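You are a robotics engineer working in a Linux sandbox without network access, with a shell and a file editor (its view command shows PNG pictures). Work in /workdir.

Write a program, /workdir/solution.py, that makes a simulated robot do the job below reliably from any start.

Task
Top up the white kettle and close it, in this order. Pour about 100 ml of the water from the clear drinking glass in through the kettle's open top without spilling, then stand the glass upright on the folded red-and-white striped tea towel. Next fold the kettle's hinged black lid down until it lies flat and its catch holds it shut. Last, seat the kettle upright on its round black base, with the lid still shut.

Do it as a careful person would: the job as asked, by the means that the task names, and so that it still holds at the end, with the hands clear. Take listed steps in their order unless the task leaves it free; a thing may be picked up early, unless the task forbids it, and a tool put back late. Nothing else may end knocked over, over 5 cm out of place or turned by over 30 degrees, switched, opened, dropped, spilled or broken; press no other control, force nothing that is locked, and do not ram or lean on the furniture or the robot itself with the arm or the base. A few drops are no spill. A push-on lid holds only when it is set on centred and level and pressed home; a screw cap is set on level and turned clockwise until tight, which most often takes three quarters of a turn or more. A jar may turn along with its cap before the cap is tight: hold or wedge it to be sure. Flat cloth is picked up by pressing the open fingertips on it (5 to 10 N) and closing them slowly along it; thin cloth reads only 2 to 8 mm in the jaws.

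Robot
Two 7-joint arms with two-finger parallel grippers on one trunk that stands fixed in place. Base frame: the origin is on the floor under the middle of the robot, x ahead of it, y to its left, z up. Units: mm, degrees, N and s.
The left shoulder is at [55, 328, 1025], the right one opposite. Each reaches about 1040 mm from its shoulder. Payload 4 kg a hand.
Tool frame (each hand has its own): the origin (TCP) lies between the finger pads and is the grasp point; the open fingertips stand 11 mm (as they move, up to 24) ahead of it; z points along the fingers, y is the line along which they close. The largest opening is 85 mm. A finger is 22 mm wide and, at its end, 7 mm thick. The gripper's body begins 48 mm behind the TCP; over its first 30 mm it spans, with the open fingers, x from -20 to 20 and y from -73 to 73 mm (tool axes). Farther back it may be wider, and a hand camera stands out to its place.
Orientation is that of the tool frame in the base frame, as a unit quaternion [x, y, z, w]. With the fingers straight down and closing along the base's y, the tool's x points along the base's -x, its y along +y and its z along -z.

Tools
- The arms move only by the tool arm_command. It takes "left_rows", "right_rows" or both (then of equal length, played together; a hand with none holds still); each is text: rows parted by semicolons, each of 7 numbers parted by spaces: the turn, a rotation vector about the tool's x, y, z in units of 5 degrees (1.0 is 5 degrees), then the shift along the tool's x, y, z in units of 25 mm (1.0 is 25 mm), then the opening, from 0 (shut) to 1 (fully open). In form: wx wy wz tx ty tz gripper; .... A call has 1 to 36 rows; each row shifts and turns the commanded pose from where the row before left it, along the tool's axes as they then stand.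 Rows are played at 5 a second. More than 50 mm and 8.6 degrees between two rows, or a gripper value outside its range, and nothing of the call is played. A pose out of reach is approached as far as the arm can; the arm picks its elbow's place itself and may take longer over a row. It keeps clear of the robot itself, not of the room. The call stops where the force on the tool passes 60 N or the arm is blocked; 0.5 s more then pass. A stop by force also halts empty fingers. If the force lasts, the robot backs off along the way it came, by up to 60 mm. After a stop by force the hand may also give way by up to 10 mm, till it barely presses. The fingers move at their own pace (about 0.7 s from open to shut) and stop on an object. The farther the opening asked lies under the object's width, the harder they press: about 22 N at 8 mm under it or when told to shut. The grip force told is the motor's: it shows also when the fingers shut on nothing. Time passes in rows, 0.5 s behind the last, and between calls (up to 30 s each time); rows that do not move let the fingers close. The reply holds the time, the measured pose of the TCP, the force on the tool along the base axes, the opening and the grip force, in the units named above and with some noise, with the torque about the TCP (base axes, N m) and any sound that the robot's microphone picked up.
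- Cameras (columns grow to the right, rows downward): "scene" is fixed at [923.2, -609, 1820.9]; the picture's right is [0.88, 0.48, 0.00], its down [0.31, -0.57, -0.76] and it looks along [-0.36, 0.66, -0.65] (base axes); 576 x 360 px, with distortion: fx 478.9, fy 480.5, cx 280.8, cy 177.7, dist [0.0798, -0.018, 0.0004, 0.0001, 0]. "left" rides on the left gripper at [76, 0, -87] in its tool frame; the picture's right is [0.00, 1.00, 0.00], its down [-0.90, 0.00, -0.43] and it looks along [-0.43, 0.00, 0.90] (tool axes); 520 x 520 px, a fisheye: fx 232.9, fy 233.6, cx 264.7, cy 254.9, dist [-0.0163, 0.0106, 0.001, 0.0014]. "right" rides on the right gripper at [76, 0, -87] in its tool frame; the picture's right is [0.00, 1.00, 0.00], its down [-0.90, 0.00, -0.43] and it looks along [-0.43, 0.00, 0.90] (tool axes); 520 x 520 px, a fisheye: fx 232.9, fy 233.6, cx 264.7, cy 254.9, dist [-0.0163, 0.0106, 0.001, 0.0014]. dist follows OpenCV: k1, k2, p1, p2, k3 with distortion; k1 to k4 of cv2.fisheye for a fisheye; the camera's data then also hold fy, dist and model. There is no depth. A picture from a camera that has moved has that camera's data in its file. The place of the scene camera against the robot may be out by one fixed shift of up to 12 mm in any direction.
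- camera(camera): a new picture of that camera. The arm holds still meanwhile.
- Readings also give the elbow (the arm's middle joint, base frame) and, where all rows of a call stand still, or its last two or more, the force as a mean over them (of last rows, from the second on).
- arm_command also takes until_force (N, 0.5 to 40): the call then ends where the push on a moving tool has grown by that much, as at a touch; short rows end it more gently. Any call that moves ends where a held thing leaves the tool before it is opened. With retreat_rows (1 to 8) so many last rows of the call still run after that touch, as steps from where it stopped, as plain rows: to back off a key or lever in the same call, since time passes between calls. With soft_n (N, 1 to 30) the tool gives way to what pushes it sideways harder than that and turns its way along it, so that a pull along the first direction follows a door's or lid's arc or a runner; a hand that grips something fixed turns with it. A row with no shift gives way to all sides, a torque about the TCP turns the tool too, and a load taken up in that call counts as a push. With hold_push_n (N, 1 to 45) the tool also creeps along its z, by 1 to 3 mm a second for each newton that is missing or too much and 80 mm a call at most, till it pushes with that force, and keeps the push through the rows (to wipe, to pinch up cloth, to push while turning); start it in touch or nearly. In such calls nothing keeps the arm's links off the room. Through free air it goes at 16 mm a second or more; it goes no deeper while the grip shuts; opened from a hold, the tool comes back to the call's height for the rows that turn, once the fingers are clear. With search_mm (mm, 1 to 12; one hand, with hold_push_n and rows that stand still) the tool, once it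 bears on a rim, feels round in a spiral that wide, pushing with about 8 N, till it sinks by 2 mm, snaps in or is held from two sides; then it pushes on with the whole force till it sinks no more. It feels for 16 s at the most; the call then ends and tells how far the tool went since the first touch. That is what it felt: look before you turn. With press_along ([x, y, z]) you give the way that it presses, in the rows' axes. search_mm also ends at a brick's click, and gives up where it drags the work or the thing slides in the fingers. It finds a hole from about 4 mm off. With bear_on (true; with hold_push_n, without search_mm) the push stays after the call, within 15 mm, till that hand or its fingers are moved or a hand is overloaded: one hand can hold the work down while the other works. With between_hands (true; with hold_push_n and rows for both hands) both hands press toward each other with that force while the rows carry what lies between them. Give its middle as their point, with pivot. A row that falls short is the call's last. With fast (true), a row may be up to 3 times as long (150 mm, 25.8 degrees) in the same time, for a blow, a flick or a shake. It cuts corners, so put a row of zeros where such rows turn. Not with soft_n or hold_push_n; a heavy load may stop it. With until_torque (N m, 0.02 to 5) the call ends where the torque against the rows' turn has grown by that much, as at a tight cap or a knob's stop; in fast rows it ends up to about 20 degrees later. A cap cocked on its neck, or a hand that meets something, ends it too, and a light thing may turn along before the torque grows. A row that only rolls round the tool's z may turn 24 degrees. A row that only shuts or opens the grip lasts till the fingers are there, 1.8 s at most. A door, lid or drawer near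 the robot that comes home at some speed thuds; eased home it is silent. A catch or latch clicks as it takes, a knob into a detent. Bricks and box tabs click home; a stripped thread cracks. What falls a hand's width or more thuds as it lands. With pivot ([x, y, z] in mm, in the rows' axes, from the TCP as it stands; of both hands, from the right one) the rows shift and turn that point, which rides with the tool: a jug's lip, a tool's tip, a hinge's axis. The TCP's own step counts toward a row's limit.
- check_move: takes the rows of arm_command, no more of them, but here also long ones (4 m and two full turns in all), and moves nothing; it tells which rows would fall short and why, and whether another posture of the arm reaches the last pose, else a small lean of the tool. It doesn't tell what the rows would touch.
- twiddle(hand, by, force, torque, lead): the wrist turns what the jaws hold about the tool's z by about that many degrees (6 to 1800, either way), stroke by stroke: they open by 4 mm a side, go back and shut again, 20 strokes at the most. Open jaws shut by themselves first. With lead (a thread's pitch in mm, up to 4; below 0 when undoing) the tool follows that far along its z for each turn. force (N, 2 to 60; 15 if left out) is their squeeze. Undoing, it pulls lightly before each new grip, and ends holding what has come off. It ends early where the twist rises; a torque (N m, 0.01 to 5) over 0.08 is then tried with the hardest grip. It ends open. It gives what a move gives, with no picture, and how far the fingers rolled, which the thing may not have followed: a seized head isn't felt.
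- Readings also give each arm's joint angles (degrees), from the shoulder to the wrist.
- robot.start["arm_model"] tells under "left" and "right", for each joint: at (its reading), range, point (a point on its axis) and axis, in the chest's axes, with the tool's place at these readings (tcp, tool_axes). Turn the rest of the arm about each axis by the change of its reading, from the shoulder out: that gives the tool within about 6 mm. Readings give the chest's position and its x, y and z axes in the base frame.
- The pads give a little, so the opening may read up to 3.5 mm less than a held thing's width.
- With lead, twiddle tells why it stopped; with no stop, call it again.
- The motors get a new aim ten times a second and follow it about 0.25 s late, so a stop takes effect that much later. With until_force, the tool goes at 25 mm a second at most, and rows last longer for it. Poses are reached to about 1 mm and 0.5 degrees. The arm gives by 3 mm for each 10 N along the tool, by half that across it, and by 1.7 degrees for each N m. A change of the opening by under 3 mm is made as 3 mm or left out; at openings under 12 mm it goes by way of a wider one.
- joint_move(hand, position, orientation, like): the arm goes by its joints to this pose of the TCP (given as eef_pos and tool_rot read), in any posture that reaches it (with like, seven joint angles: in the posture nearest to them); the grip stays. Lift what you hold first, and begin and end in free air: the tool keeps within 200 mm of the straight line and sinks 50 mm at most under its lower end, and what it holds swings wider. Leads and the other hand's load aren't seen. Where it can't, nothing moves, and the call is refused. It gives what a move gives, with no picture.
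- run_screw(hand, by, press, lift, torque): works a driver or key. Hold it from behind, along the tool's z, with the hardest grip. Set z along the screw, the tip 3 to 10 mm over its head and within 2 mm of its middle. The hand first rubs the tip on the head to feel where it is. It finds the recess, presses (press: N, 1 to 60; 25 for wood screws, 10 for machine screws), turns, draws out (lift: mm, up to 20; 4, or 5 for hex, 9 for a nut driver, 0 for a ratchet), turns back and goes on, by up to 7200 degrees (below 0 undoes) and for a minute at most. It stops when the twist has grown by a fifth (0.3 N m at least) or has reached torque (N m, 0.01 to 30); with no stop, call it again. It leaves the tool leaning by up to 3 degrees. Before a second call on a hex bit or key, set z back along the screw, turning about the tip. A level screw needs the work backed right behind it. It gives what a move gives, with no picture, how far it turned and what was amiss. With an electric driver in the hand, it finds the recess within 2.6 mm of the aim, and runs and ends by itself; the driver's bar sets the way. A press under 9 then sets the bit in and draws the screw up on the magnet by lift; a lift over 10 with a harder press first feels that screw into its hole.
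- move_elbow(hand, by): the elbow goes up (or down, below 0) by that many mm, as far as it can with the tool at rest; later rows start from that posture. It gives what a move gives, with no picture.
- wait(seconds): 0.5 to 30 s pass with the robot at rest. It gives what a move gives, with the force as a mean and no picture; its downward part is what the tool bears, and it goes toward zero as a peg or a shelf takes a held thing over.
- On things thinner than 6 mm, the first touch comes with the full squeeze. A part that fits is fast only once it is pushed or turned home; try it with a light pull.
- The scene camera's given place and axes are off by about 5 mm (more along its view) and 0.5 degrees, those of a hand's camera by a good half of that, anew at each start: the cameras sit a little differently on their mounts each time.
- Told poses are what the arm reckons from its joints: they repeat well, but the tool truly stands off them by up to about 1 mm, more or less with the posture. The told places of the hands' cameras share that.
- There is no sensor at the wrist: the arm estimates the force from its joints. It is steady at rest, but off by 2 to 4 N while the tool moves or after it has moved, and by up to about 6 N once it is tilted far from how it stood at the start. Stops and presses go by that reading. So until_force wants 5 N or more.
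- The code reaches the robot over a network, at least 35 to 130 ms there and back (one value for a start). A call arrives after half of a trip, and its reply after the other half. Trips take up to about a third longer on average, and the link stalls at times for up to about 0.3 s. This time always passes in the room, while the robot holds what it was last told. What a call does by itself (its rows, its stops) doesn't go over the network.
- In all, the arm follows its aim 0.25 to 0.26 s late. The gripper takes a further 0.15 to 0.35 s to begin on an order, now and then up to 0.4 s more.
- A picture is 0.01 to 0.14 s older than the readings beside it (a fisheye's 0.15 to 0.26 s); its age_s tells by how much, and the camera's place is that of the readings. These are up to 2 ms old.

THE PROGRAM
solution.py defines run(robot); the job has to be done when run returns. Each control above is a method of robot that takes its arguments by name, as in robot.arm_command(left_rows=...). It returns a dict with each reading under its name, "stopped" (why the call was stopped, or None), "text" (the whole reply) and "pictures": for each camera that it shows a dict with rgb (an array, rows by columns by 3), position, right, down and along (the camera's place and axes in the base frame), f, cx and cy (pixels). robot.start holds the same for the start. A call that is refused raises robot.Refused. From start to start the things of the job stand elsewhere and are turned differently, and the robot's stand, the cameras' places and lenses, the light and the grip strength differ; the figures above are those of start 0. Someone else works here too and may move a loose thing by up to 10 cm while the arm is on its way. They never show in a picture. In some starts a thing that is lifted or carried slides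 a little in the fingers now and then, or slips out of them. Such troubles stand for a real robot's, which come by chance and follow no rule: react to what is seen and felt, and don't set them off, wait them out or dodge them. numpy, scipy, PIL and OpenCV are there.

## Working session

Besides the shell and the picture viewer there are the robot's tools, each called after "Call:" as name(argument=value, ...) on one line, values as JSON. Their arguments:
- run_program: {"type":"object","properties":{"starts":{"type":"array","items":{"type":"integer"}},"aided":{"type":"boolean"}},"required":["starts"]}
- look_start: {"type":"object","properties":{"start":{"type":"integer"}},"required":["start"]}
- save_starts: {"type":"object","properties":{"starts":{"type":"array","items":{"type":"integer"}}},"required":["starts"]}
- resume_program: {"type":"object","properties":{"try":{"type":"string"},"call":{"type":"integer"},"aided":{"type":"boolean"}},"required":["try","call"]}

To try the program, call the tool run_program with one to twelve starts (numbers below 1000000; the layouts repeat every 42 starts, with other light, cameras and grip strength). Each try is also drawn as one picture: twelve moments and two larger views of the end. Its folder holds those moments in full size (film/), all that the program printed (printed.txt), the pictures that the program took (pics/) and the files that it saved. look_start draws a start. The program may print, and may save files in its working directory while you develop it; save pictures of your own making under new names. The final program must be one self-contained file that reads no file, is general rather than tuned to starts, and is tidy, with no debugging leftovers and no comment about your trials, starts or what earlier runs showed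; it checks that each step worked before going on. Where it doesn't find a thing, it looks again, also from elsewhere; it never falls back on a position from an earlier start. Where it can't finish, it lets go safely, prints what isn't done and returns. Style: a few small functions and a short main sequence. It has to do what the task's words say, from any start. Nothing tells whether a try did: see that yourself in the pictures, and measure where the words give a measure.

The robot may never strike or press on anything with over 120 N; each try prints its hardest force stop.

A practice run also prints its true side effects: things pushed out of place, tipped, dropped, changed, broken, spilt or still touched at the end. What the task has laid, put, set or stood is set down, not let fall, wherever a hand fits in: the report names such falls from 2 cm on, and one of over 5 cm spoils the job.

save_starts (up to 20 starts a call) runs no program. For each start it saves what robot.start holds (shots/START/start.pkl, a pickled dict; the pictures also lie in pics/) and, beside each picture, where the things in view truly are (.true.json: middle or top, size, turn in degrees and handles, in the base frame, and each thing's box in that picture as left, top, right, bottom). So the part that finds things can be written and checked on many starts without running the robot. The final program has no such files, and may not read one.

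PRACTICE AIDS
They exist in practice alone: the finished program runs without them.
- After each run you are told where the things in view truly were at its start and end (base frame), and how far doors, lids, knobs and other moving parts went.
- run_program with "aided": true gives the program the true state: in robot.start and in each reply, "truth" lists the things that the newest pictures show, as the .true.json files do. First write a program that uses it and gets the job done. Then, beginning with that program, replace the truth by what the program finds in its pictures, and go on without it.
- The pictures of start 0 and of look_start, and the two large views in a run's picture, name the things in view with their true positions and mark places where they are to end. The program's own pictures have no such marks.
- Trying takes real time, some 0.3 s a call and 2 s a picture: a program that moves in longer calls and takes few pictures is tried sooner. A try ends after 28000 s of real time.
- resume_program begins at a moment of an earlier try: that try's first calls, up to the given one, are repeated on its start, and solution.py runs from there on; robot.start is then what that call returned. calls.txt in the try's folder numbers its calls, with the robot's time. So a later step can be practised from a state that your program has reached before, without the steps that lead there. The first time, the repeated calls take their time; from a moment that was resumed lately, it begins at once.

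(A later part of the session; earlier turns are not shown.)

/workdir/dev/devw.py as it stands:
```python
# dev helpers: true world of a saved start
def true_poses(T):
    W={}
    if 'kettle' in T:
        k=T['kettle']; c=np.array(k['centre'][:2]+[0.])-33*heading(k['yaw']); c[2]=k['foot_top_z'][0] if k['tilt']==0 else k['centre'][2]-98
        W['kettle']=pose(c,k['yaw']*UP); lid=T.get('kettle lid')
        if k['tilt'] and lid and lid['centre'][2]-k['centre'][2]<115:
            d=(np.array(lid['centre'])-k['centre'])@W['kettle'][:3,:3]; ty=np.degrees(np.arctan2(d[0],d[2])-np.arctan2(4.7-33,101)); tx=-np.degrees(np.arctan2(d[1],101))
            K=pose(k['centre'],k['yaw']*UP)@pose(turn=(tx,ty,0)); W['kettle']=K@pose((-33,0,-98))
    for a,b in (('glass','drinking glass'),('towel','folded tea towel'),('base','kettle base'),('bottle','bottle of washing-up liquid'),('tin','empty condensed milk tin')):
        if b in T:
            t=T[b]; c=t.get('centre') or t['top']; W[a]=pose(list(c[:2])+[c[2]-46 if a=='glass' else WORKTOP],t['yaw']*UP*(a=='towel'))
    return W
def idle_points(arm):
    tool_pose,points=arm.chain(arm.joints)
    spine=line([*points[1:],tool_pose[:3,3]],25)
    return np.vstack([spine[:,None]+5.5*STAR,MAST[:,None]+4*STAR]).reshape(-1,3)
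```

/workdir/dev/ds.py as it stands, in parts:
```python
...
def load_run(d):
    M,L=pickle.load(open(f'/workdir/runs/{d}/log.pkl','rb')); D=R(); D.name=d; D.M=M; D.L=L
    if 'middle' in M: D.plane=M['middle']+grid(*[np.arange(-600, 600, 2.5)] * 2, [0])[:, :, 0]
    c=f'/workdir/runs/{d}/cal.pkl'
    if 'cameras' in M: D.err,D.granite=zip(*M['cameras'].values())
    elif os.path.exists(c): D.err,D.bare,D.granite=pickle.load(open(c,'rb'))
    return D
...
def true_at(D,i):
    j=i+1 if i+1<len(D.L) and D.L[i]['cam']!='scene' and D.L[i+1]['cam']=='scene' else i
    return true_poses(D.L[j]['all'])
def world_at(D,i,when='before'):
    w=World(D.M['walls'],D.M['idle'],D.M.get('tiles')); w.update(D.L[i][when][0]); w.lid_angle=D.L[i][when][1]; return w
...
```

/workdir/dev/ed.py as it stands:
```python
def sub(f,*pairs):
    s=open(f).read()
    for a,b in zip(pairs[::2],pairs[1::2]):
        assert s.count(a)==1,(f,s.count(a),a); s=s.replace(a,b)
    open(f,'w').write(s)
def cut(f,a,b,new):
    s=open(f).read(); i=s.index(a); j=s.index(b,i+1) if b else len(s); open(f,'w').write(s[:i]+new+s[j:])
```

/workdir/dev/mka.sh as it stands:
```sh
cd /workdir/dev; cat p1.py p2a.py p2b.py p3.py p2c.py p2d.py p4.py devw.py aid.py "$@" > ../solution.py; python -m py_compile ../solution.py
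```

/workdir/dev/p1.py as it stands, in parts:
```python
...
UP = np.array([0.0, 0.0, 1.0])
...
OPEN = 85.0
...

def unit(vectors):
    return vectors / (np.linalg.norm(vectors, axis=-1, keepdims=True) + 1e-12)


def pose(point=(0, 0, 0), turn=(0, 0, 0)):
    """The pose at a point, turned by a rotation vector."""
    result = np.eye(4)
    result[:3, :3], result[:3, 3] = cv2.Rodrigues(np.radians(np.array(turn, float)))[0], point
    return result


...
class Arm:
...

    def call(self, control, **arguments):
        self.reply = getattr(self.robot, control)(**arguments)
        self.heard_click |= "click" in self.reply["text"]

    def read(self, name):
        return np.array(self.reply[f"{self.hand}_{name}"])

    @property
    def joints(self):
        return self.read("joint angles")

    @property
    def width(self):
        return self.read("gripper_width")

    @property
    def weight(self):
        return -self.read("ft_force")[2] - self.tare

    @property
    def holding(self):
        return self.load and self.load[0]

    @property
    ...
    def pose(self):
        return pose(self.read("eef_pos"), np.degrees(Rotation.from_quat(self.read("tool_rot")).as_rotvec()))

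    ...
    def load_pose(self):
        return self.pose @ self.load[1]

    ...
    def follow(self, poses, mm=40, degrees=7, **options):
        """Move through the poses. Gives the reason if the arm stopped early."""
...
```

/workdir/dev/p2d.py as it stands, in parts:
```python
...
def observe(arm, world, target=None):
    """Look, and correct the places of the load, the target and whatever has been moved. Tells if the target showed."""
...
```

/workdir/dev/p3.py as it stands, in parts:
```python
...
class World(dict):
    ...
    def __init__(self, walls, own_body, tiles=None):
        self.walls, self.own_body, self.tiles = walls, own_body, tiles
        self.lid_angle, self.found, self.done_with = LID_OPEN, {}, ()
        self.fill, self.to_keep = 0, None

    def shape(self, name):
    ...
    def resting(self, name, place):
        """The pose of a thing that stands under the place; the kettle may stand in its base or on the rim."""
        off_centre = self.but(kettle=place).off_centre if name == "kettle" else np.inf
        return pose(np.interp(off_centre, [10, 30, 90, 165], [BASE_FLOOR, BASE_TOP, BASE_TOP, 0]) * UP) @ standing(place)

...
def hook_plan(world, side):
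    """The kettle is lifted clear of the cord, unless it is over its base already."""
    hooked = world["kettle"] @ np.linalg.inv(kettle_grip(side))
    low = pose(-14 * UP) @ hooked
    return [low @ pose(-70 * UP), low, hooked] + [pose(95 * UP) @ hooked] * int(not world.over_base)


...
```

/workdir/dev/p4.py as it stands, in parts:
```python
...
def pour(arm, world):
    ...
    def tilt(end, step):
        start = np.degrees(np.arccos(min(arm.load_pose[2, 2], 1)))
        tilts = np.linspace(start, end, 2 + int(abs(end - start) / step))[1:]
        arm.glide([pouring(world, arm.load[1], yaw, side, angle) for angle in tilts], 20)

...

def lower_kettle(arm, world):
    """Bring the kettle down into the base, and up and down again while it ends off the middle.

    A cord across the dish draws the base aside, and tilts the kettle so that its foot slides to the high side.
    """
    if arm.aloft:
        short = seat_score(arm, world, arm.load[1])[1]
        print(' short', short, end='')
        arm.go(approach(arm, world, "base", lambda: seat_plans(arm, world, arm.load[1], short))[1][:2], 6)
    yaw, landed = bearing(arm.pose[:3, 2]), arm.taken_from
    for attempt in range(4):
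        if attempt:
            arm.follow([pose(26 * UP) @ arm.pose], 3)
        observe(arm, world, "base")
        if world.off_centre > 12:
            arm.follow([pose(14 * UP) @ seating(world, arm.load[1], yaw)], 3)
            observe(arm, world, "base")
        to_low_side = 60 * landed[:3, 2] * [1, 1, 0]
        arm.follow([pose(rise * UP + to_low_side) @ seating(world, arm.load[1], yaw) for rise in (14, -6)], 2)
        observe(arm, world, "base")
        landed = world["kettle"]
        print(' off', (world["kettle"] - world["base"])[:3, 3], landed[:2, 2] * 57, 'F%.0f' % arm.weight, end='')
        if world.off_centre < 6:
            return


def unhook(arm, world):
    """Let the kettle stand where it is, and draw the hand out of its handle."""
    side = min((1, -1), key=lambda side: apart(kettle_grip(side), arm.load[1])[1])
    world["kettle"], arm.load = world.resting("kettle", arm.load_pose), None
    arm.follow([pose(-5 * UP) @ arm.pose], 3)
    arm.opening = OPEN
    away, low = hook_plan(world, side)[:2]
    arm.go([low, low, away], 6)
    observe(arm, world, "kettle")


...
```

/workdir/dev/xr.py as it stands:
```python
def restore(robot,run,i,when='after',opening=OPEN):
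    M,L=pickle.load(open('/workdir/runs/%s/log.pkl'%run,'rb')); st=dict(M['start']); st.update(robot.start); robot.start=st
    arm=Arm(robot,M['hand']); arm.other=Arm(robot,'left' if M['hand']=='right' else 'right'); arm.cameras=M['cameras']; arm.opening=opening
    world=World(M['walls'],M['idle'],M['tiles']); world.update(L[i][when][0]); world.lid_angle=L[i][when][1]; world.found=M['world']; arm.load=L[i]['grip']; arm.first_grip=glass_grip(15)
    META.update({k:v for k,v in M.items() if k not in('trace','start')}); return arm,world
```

Call:
resume_program(try="053_start6308", call=320, aided=true)

```text
start 6308: the program ran to its end; ended at 494 s after 40 calls; force stops 0; side effects: none; picture: runs/058_start6308/film.png
truly, at the start (base frame, mm): drinking glass middle [676.0, 146.0, 956.0], turned -49.0 degrees; kettle middle [893.0, 94.0, 1008.0], turned 7.0 degrees; folded tea towel middle [625.0, 324.0, 918.0], turned 100.0 degrees; kettle lid middle [915.0, 97.0, 1166.0], turned to 81.8 degrees (shut 0.0, open 82.0); kettle base top [1003.0, 325.0, 927.0], turned -87.0 degrees
truly, at the end (base frame, mm): drinking glass middle [624.0, 324.0, 973.0], turned -48.0 degrees; kettle middle [960.0, 347.0, 1027.0], turned 117.0 degrees; folded tea towel middle [625.0, 324.0, 918.0], turned 100.0 degrees; kettle lid middle [967.0, 320.0, 1128.0], turned to -0.0 degrees (shut 0.0, open 82.0); kettle base middle [980.0, 319.0, 921.0], turned -15.0 degrees; kettle base cord middle [1073.0, 263.0, 960.0]; kettle base plug middle [1138.0, 140.0, 1080.0], turned -90.0 degrees; top kitchen unit drawer middle [775.0, 199.0, 787.0], slid to 0.0 (shut 0.0, open 475.0); empty condensed milk tin middle [1080.0, 30.0, 951.0], turned -180.0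 degrees; washing-up liquid cap middle [1058.0, -69.0, 1091.0], turned -90.0 degrees; bottle of washing-up liquid middle [1058.0, -69.0, 1002.0], turned -90.0 degrees; second kitchen unit drawer middle [775.0, 199.0, 642.0], slid to 0.0 (shut 0.0, open 475.0)
truly, parts that move: kettle lid turns from 0 (shut) to 82 (open) degrees: 81.8 at the start, -0 to 81.9 on the way, -0 at the end; top kitchen unit drawer slides from 0 (shut) to 475 (open) mm: 0 at the start, 0 to 0 on the way, 0 at the end; kettle switch turns from 0 (shut) to 14 (open) degrees: 0 at the start, 0 to 0 on the way, 0 at the end; second kitchen unit drawer slides from 0 (shut) to 475 (open) mm: 0 at the start, 0 to 0 on the way, 0 at the end
 short 30 off [-2.  -1.2 20.3] [-1.9  0.5] F-0 final [-1.9  0.6]True
 END [ 0.6  0.4 19.5] tilt [-3.3 -1. ] base moved [-23.9  -6. ]
```

Call:
resume_program(try="044_start4236", call=177, aided=true)

```text
start 4236: the program ran to its end; ended at 316 s after 34 calls; force stops 0; side effects: none; picture: runs/059_start4236/film.png
truly, at the start (base frame, mm): drinking glass middle [387.0, -359.0, 956.0], turned -87.0 degrees; kettle middle [603.0, -590.0, 1008.0], turned -147.0 degrees; folded tea towel middle [574.0, -286.0, 918.0], turned -105.0 degrees; kettle lid middle [585.0, -602.0, 1166.0], turned to 81.8 degrees (shut 0.0, open 82.0); kettle base top [868.0, -479.0, 927.0], turned -137.0 degrees; kettle switch middle [530.0, -522.0, 932.0], turned to 0.0 degrees (shut 0.0, open 14.0); top kitchen unit drawer middle [618.0, -408.0, 787.0], slid to 0.0 (shut 0.0, open 475.0); door lever middle [8.0, 660.0, 1021.0], turned to -0.0 degrees (shut 0.0, open 40.0); kettle base middle [868.0, -479.0, 921.0], turned -47.0 degrees
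truly, at the end (base frame, mm): drinking glass middle [573.0, -286.0, 973.0], turned 162.0 degrees; kettle middle [849.0, -511.0, 1027.0], turned -146.0 degrees; folded tea towel middle [574.0, -286.0, 918.0], turned -105.0 degrees; kettle lid middle [867.0, -494.0, 1129.0], turned to -0.0 degrees (shut 0.0, open 82.0); kettle switch middle [779.0, -445.0, 946.0], turned to 0.0 degrees (shut 0.0, open 14.0); kettle base middle [872.0, -499.0, 921.0], turned -51.0 degrees; kettle base cord middle [881.0, -582.0, 957.0]; kettle base plug middle [833.0, -705.0, 1080.0], turned -135.0 degrees; door lever middle [8.0, 660.0, 1021.0], turned to -0.0 degrees (shut 0.0, open 40.0); empty condensed milk tin middle [714.0, -742.0, 951.0], turned 135.0 degrees; washing-up liquid cap middle [629.0, -797.0, 1091.0], turned -135.0 degrees
truly, parts that move: kettle lid turns from 0 (shut) to 82 (open) degrees: 81.8 at the start, -0 to 81.8 on the way, -0 at the end; kettle switch turns from 0 (shut) to 14 (open) degrees: 0 at the start, 0 to 0 on the way, 0 at the end; top kitchen unit drawer slides from 0 (shut) to 475 (open) mm: 0 at the start, 0 to 0 on the way, 0 at the end; door lever turns from 0 (shut) to 40 (open) degrees: -0 at the start, -0 to -0 on the way, -0 at the end; tap spout turns from 0 (shut) to 60 (open) degrees: 0 at the start, 0 to 0 on the way, 0 at the end; tap lever turns from 0 (shut) to 40 (open) degrees: -0 at the start, -0 to -0 on the way, -0 at the end; second kitchen unit drawer slides from 0 (shut) to 475 (open) mm: 0 at the start, 0 to 0 on the way, 0 at the end
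 short 0 off [ 3.9  3.5 22.4] [-3.1  0.8] F-1 final [6.6 3.5]True
 END [ 9.6  5.3 20.4] tilt [-3.1  0.7] base moved [  2.3 -18.4]
```

```bash
cd /workdir/dev; python - <<'EOF'
from ds import *
for d in('059_start4236','056_start6336','055_start8436'):
    D=load_run(d); print(d)
    for i in range(0,len(D.L),2):
        T=true_at(D,i); w=world_at(D,i,'after')
        if 'base' in T: print(' ',i,D.L[i]['n'],D.L[i]['where'][-3:-2],'true k',T['kettle'][:3,3],T['kettle'][:2,2]*57,D.L[i+1]['all']['kettle']['tilt'],'b',T['base'][:2,3],'| err k',(w['kettle']-T['kettle'])[:3,3],(w['kettle']-T['kettle'])[:2,2]*57,'b',(w['base']-T['base'])[:2,3])
    if d[:3]=='059':
        for n,k,r in D.M['trace']:
            if n<24: print(n,k,np.array(r['right_eef_pos']),np.array(r['right_ft_force']),r['right_gripper_width'],r['stopped'])
EOF
```

```text
059_start4236
  0 4 ['approach'] true k [ 870.  -482.1 1008. ] [0. 0.] 0 b [ 868. -479.] | err k [-2.7 -0.5  3.2] [ 0.3 -0.2] b [-0.3 -0.1]
  2 9 ['lower_kettle'] true k [ 872.4 -484.6  937.9] [-0.4  0.9] 1 b [ 866. -489.] | err k [-4.1  0.9  2.5] [ 0.4 -0.3] b [2.2 0.9]
  4 13 ['lower_kettle'] true k [ 881.7 -491.5  930.6] [-3.4  0.6] 3 b [ 872. -497.] | err k [-3.5 -1.1  1.8] [0.2 0.2] b [2.2 0.9]
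  6 20 ['unhook'] true k [ 881.6 -493.7  930.4] [-3.1  0.7] 3 b [ 872. -499.] | err k [-2.9 -1.  -0.1] [ 0.5 -0.2] b [2.2 2.9]
  8 30 ['approach'] true k [ 881.6 -493.7  930.4] [-3.1  0.7] 3 b [ 872. -499.] | err k [-2.7 -0.9  0.2] [-0.1  0.1] b [2.2 2.9]
  10 33 ['seat_kettle'] true k [ 881.6 -493.7  930.4] [-3.1  0.7] 3 b [ 872. -499.] | err k [-2.7 -0.9  0.2] [-0.1  0.1] b [0.2 0.9]
1 joint_move [ 769.7 -554.3 1130.9] [  0.6  -2.6 -18.7] 61.9 None
2 joint_move [ 770.  -554.9 1131.7] [  1.2  -3.3 -17.9] 61.9 None
3 wait [ 769.9 -555.6 1131.9] [  1.2  -3.6 -18.2] 61.9 None
6 arm_command [ 770.4 -551.2 1132.5] [  0.6  -3.3 -18.2] 61.7 None
7 arm_command [ 769.5 -552.4 1060.7] [  1.5  -2.8 -16.2] 61.7 None
8 wait [ 769.1 -552.7 1061. ] [  0.9  -3.3 -16.1] 61.7 None
11 arm_command [ 769.8 -557.8 1044.8] [ 1.5 -2.1 -2.5] 62.9 stopped in row 13 (right hand): the held thing left the tool; the commanded pose is now the measured one
12 wait [ 770.  -557.6 1044.5] [ 1.5 -2.3 -2.3] 60.0 None
15 arm_command [ 770.1 -557.6 1037.1] [ 1.3 -3.3 -3. ] 60.0 None
16 arm_command [ 776.2 -567.9 1034.9] [-2.5 -1.  -2.7] 84.7 None
17 arm_command [ 776.7 -567.9 1033.9] [-2.5 -1.6 -3.1] 85.2 None
18 arm_command [ 742.4 -509.3 1045.5] [ 1.7 -2.7 -3.3] 84.7 None
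19 wait [ 742.6 -509.5 1045.2] [ 1.8 -2.8 -3.3] 84.7 None
22 arm_command [ 742.6 -509.5 1045.3] [ 1.8 -2.8 -3.3] 84.7 None
23 joint_move [ 687.3 -414.3 1125.4] [ 1.  -4.1 -2.6] 84.7 None
056_start6336
  0 3 ['approach'] true k [ 869.4 -481.1 1011. ] [0. 0.] 0 b [ 868. -479.] | err k [-2.1 -0.3 -0.4] [ 0.9 -0. ] b [-0.8 -1.4]
  2 8 ['lower_kettle'] true k [ 871.2 -478.3  943.2] [-1.9 -0.8] 2 b [ 867. -486.] | err k [-2.  -2.1 -2.2] [0.5 0.6] b [ 0.2 -0.4]
  4 12 ['lower_kettle'] true k [ 872.4 -487.9  930.1] [-2.9  0.6] 3 b [ 866. -494.] | err k [-0.7 -2.2 -1.8] [-0.2  0.4] b [ 0.2 -0.9]
  6 16 ['lower_kettle'] true k [ 860.3 -485.7  938.3] [0.  1.7] 2 b [ 865. -496.] | err k [ 0.7 -2.2 -2. ] [-0.6  0.6] b [-0.8 -1.4]
  8 20 ['lower_kettle'] true k [ 871.6 -503.2  930.6] [-2.6  1.6] 4 b [ 867. -499.] | err k [-2.  -1.2 -2.1] [0.2 0.3] b [-2.8  1.6]
  10 24 ['lower_kettle'] true k [ 869.3 -495.9  957.5] [-3.2 -0.2] 3 b [ 867. -499.] | err k [-2.4 -1.7 -3. ] [0.8 0.6] b [-0.8 -1.4]
  12 28 ['lower_kettle'] true k [ 872.6 -500.3  932.5] [-2.6 -0.7] 3 b [ 866. -501.] | err k [-3.7 -2.4 -3. ] [1.1 1. ] b [ 1.7 -0.9]
  14 35 ['unhook'] true k [ 878.5 -504.3  931.1] [-3.1  1. ] 4 b [ 869. -504.] | err k [-0.9 -1.8 -2.3] [0.2 0.5] b [-1.3  2.1]
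  16 51 ['approach'] true k [ 878.5 -504.3  931.1] [-3.1  1. ] 4 b [ 869. -504.] | err k [-0.9 -2.1 -3.2] [-0.4  0.3] b [-1.3  2.1]
  18 54 ['seat_kettle'] true k [ 878.5 -504.3  931.1] [-3.1  1. ] 4 b [ 869. -504.] | err k [-0.9 -2.1 -3.2] [-0.4  0.3] b [-1.8 -0.4]
  20 61 ['approach'] true k [ 878.5 -504.3  931.1] [-3.1  1. ] 4 b [ 869. -504.] | err k [ 1.7 -1.8 -2.3] [-0.8  0.4] b [-1.8 -0.4]
  22 72 ['arrange_kettle'] true k [ 878.2 -505.6  930.5] [-3.   1.3] 4 b [ 871. -507.] | err k [ 2.8 -0.  -1.7] [-1.2 -0.4] b [-3.8  2.6]
  24 80 ['approach'] true k [ 878.2 -505.6  930.5] [-3.   1.3] 4 b [ 871. -507.] | err k [ 0.4 -0.3 -2.6] [-0.8 -0.3] b [-3.8  2.6]
  26 93 ['approach'] true k [ 878.2 -505.6  930.5] [-3.   1.3] 4 b [ 871. -507.] | err k [ 1.6  0.7 -1.5] [-0.8 -0.3] b [-3.8  2.6]
  28 101 ['hook_kettle'] true k [ 882.3 -495.8  953.5] [-4.9 -3.2] 6 b [ 872. -508.] | err k [6.  0.5 0.7] [-2.6 -0.6] b [-4.8  3.6]
  30 104 ['lower_kettle'] true k [ 882.3 -496.7  953.2] [-4.9 -2.6] 6 b [ 872. -508.] | err k [5.2 2.2 0.8] [-2.4 -1.2] b [-0.3 -0.9]
  32 108 ['lower_kettle'] true k [ 877.6 -513.3  945.5] [0.2 0.9] 1 b [ 872. -508.] | err k [ 2.7 -0.7 -0.5] [-1.5 -0.2] b [-0.3 -0.9]
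  34 112 ['lower_kettle'] true k [ 874.5 -509.4  930.7] [-3.2  0.8] 4 b [ 873. -512.] | err k [ 1.5 -2.  -1.6] [-0.8  0.4] b [2.2 1.6]
  36 119 ['unhook'] true k [ 874.7 -509.9  931.2] [-0.7  0. ] 1 b [ 873. -512.] | err k [4.9 0.4 0.4] [-2.3 -0.6] b [2.2 1.6]
  38 134 ['approach'] true k [ 874.7 -509.9  931.2] [-0.7  0. ] 1 b [ 873. -512.] | err k [ 0.2 -1.  -3.5] [-0.5  0.1] b [2.2 1.6]
  40 137 ['seat_kettle'] true k [ 874.7 -509.9  931.2] [-0.7  0. ] 1 b [ 873. -512.] | err k [ 0.2 -1.  -3.5] [-0.5  0.1] b [-1.3 -0.4]
055_start8436
  0 3 ['approach'] true k [ 870.7 -478.6 1010. ] [0. 0.] 0 b [ 868. -479.] | err k [-2.4 -1.4  1.8] [0.1 0.1] b [2.4 0.5]
  2 8 ['lower_kettle'] true k [ 876.4 -483.6  941.1] [-0.4  0.3] 1 b [ 867. -487.] | err k [-1.9 -1.   0.8] [-0.2  0.5] b [4.9 0.5]
  4 12 ['lower_kettle'] true k [ 885.2 -490.5  930.8] [-3.5  0.3] 4 b [ 871. -496.] | err k [-1.  -2.1  0.9] [-0.5  0.7] b [ 0.9 -0.5]
  6 16 ['lower_kettle'] true k [ 871.2 -484.9  938.3] [1.1 0.5] 1 b [ 869. -498.] | err k [ 1.2 -1.8  1. ] [-1.3  0.5] b [-8.6 -0.5]
  8 20 ['lower_kettle'] true k [ 859.1 -497.   939.7] [ 1.1 -0.6] 1 b [ 869. -498.] | err k [ 0.6 -1.4  0.7] [-1.2  0.6] b [-4.6 -0.5]
  10 24 ['lower_kettle'] true k [ 867.6 -499.8  931.6] [-1.3  0.1] 2 b [ 872. -501.] | err k [ 1.4 -1.7  1.2] [-1.3  0.5] b [ 0.4 -0. ]
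  12 31 ['unhook'] true k [ 869.6 -499.2  930. ] [-2.5  0.6] 3 b [ 874. -502.] | err k [ 2.5 -2.6  0.6] [-1.5  0.8] b [-1.6  1. ]
  14 42 ['approach'] true k [ 869.6 -499.2  930. ] [-2.5  0.6] 3 b [ 874. -502.] | err k [ 0.6 -3.  -1.6] [-0.9  0.9] b [-1.6  1. ]
  16 45 ['seat_kettle'] true k [ 869.6 -499.2  930. ] [-2.5  0.6] 3 b [ 874. -502.] | err k [ 0.6 -3.  -1.6] [-0.9  0.9] b [-0.6 -0. ]
```

```bash
cd /workdir/dev; python - <<'EOF'
from ed import *
sub('p1.py','''def unit(vectors):''','''def tilt_of(transform):
    return np.degrees(np.arccos(min(transform[2, 2], 1)))


def unit(vectors):''')
sub('p3.py','''        self.fill, self.to_keep = 0, None
''','''        self.fill, self.to_keep, self.allowance = 0, None, 9.5
''','''    @property
    def seated(self):
        return self.off_centre < 10
''','''    @property
    def misfit(self):
        """How badly the kettle sits: a tilted one is not centred by the dish, so each degree counts as a mm."""
        return self.off_centre + tilt_of(self["kettle"])

    @property
    def seated(self):
        return self.misfit < self.allowance
''')
sub('p4.py','np.degrees(np.arccos(min(arm.load_pose[2, 2], 1)))','tilt_of(arm.load_pose)',
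'''        if world.off_centre < 6:
''','''        if world.misfit < 7 + attempt:
''','''    world["kettle"], arm.load = world.resting("kettle", arm.load_pose), None
    arm.follow([pose(-5 * UP) @ arm.pose], 3)
    arm.opening = OPEN
    away, low = hook_plan(world, side)[:2]
''','''    arm.follow([pose(-5 * UP) @ arm.pose], 3)
    observe(arm, world)
    away, low = hook_plan(world, side)[:2]
    world["kettle"], arm.load, arm.opening = world.resting("kettle", world["kettle"]), None, OPEN
''','''            lower_kettle(arm, world)
        unhook(arm, world)
''','''            lower_kettle(arm, world)
            world.allowance += 1.5
        unhook(arm, world)
''')
EOF
sed -n '/^def let_go/,/^def attempt/p' p4.py | head -12; sh mka.sh xr.py x12.py
```

```text
def let_go(arm, world):
    """Set a load down, where it came from if it is up in the air; then open the hand, back off and look."""
    if arm.load and arm.holds() and arm.aloft:
        down = arm.taken_from @ np.linalg.inv(arm.load[1])
        with contextlib.suppress(Unfinished):
            go_to(arm, world, {"back": [pose(60 * UP) @ down, down]}, ("base",))
    if arm.load and arm.holds():
        down = standing(arm.load_pose) @ np.linalg.inv(arm.load[1])
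        arm.follow([pose(10 * UP) @ down], 5, until_force=20)
        set_down(arm, down)
        if arm.hooks:
            return unhook(arm, world)
```

Call:
resume_program(try="044_start4236", call=177, aided=true)

```text
start 4236: the program ran to its end; ended at 331 s after 51 calls; force stops 0; side effects: none; picture: runs/060_start4236/film.png
truly, at the start (base frame, mm): drinking glass middle [387.0, -359.0, 956.0], turned -87.0 degrees; kettle middle [603.0, -590.0, 1008.0], turned -147.0 degrees; folded tea towel middle [574.0, -286.0, 918.0], turned -105.0 degrees; kettle lid middle [585.0, -602.0, 1166.0], turned to 81.8 degrees (shut 0.0, open 82.0); kettle base top [868.0, -479.0, 927.0], turned -137.0 degrees; kettle switch middle [530.0, -522.0, 932.0], turned to 0.0 degrees (shut 0.0, open 14.0); top kitchen unit drawer middle [618.0, -408.0, 787.0], slid to 0.0 (shut 0.0, open 475.0); door lever middle [8.0, 660.0, 1021.0], turned to -0.0 degrees (shut 0.0, open 40.0); kettle base middle [868.0, -479.0, 921.0], turned -47.0 degrees
truly, at the end (base frame, mm): drinking glass middle [573.0, -286.0, 973.0], turned 162.0 degrees; kettle middle [851.0, -517.0, 1027.0], turned -141.0 degrees; folded tea towel middle [574.0, -286.0, 918.0], turned -105.0 degrees; kettle lid middle [868.0, -497.0, 1129.0], turned to -0.0 degrees (shut 0.0, open 82.0); kettle switch middle [776.0, -458.0, 946.0], turned to 0.0 degrees (shut 0.0, open 14.0); kettle base middle [876.0, -499.0, 921.0], turned -53.0 degrees; kettle base cord middle [881.0, -582.0, 957.0]; kettle base plug middle [833.0, -705.0, 1080.0], turned -135.0 degrees; door lever middle [8.0, 660.0, 1021.0], turned to -0.0 degrees (shut 0.0, open 40.0); empty condensed milk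 tin middle [714.0, -742.0, 951.0], turned 135.0 degrees; washing-up liquid cap middle [629.0, -797.0, 1091.0], turned -135.0 degrees
truly, parts that move: kettle lid turns from 0 (shut) to 82 (open) degrees: 81.8 at the start, -0 to 81.8 on the way, -0 at the end; kettle switch turns from 0 (shut) to 14 (open) degrees: 0 at the start, 0 to 0 on the way, 0 at the end; top kitchen unit drawer slides from 0 (shut) to 475 (open) mm: 0 at the start, 0 to 0 on the way, 0 at the end; door lever turns from 0 (shut) to 40 (open) degrees: -0 at the start, -0 to -0 on the way, -0 at the end; second kitchen unit drawer slides from 0 (shut) to 475 (open) mm: 0 at the start, 0 to 0 on the way, 0 at the end
 short 0 off [ 2.5  4.5 22.4] [-2.9  0.6] F0 off [-0.4 -0.6 24.5] [-1.4 -1. ] F1 final [ 4.3 -0.4]True
 END [ 5.5  0.7 20. ] tilt [-2.8  1.2] base moved [  6.3 -18.4]
```

Call:
resume_program(try="053_start6336", call=185, aided=true)

```text
start 6336: the program ran to its end; ended at 324 s after 40 calls; force stops 0; side effects: none; picture: runs/061_start6336/film.png
truly, at the start (base frame, mm): drinking glass middle [387.0, -359.0, 956.0], turned -87.0 degrees; kettle middle [603.0, -590.0, 1008.0], turned -147.0 degrees; folded tea towel middle [574.0, -286.0, 918.0], turned -105.0 degrees; kettle lid middle [585.0, -602.0, 1166.0], turned to 81.8 degrees (shut 0.0, open 82.0); kettle base top [868.0, -479.0, 927.0], turned -137.0 degrees; kettle switch middle [530.0, -522.0, 932.0], turned to 0.0 degrees (shut 0.0, open 14.0); door lever middle [8.0, 660.0, 1021.0], turned to -0.0 degrees (shut 0.0, open 40.0); top kitchen unit drawer middle [618.0, -408.0, 787.0], slid to 0.0 (shut 0.0, open 475.0)
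truly, at the end (base frame, mm): drinking glass middle [572.0, -285.0, 973.0], turned 158.0 degrees; kettle middle [842.0, -513.0, 1027.0], turned -141.0 degrees; folded tea towel middle [574.0, -286.0, 918.0], turned -105.0 degrees; kettle lid middle [859.0, -494.0, 1128.0], turned to -0.0 degrees (shut 0.0, open 82.0); kettle switch middle [768.0, -454.0, 946.0], turned to 0.0 degrees (shut 0.0, open 14.0); kettle base middle [873.0, -493.0, 921.0], turned -54.0 degrees; kettle base cord middle [879.0, -579.0, 958.0]; kettle base plug middle [833.0, -705.0, 1080.0], turned -135.0 degrees; door lever middle [8.0, 660.0, 1021.0], turned to -0.0 degrees (shut 0.0, open 40.0); empty condensed milk tin middle [714.0, -742.0, 951.0], turned 135.0 degrees; washing-up liquid cap middle [629.0, -797.0, 1091.0], turned -135.0 degrees; bottle of washing-up liquid middle [629.0, -797.0, 1002.0], turned -135.0 degrees
truly, parts that move: kettle lid turns from 0 (shut) to 82 (open) degrees: 81.8 at the start, -0 to 81.8 on the way, -0 at the end; kettle switch turns from 0 (shut) to 14 (open) degrees: 0 at the start, 0 to 0 on the way, 0 at the end; door lever turns from 0 (shut) to 40 (open) degrees: -0 at the start, -0 to -0 on the way, -0 at the end; top kitchen unit drawer slides from 0 (shut) to 475 (open) mm: 0 at the start, 0 to 0 on the way, 0 at the end; second kitchen unit drawer slides from 0 (shut) to 475 (open) mm: 0 at the start, 0 to 0 on the way, 0 at the end
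 short 0 off [ 0.8  0.2 20.2] [-2.4  0.1] F3 final [-0.1 -2.6]True
 END [-0.7 -0.5 20.1] tilt [-2.7  0.7] base moved [  5.8 -12.6]
```

```bash
cd /workdir/dev; sh mka.sh
```

```text
(no output)
```

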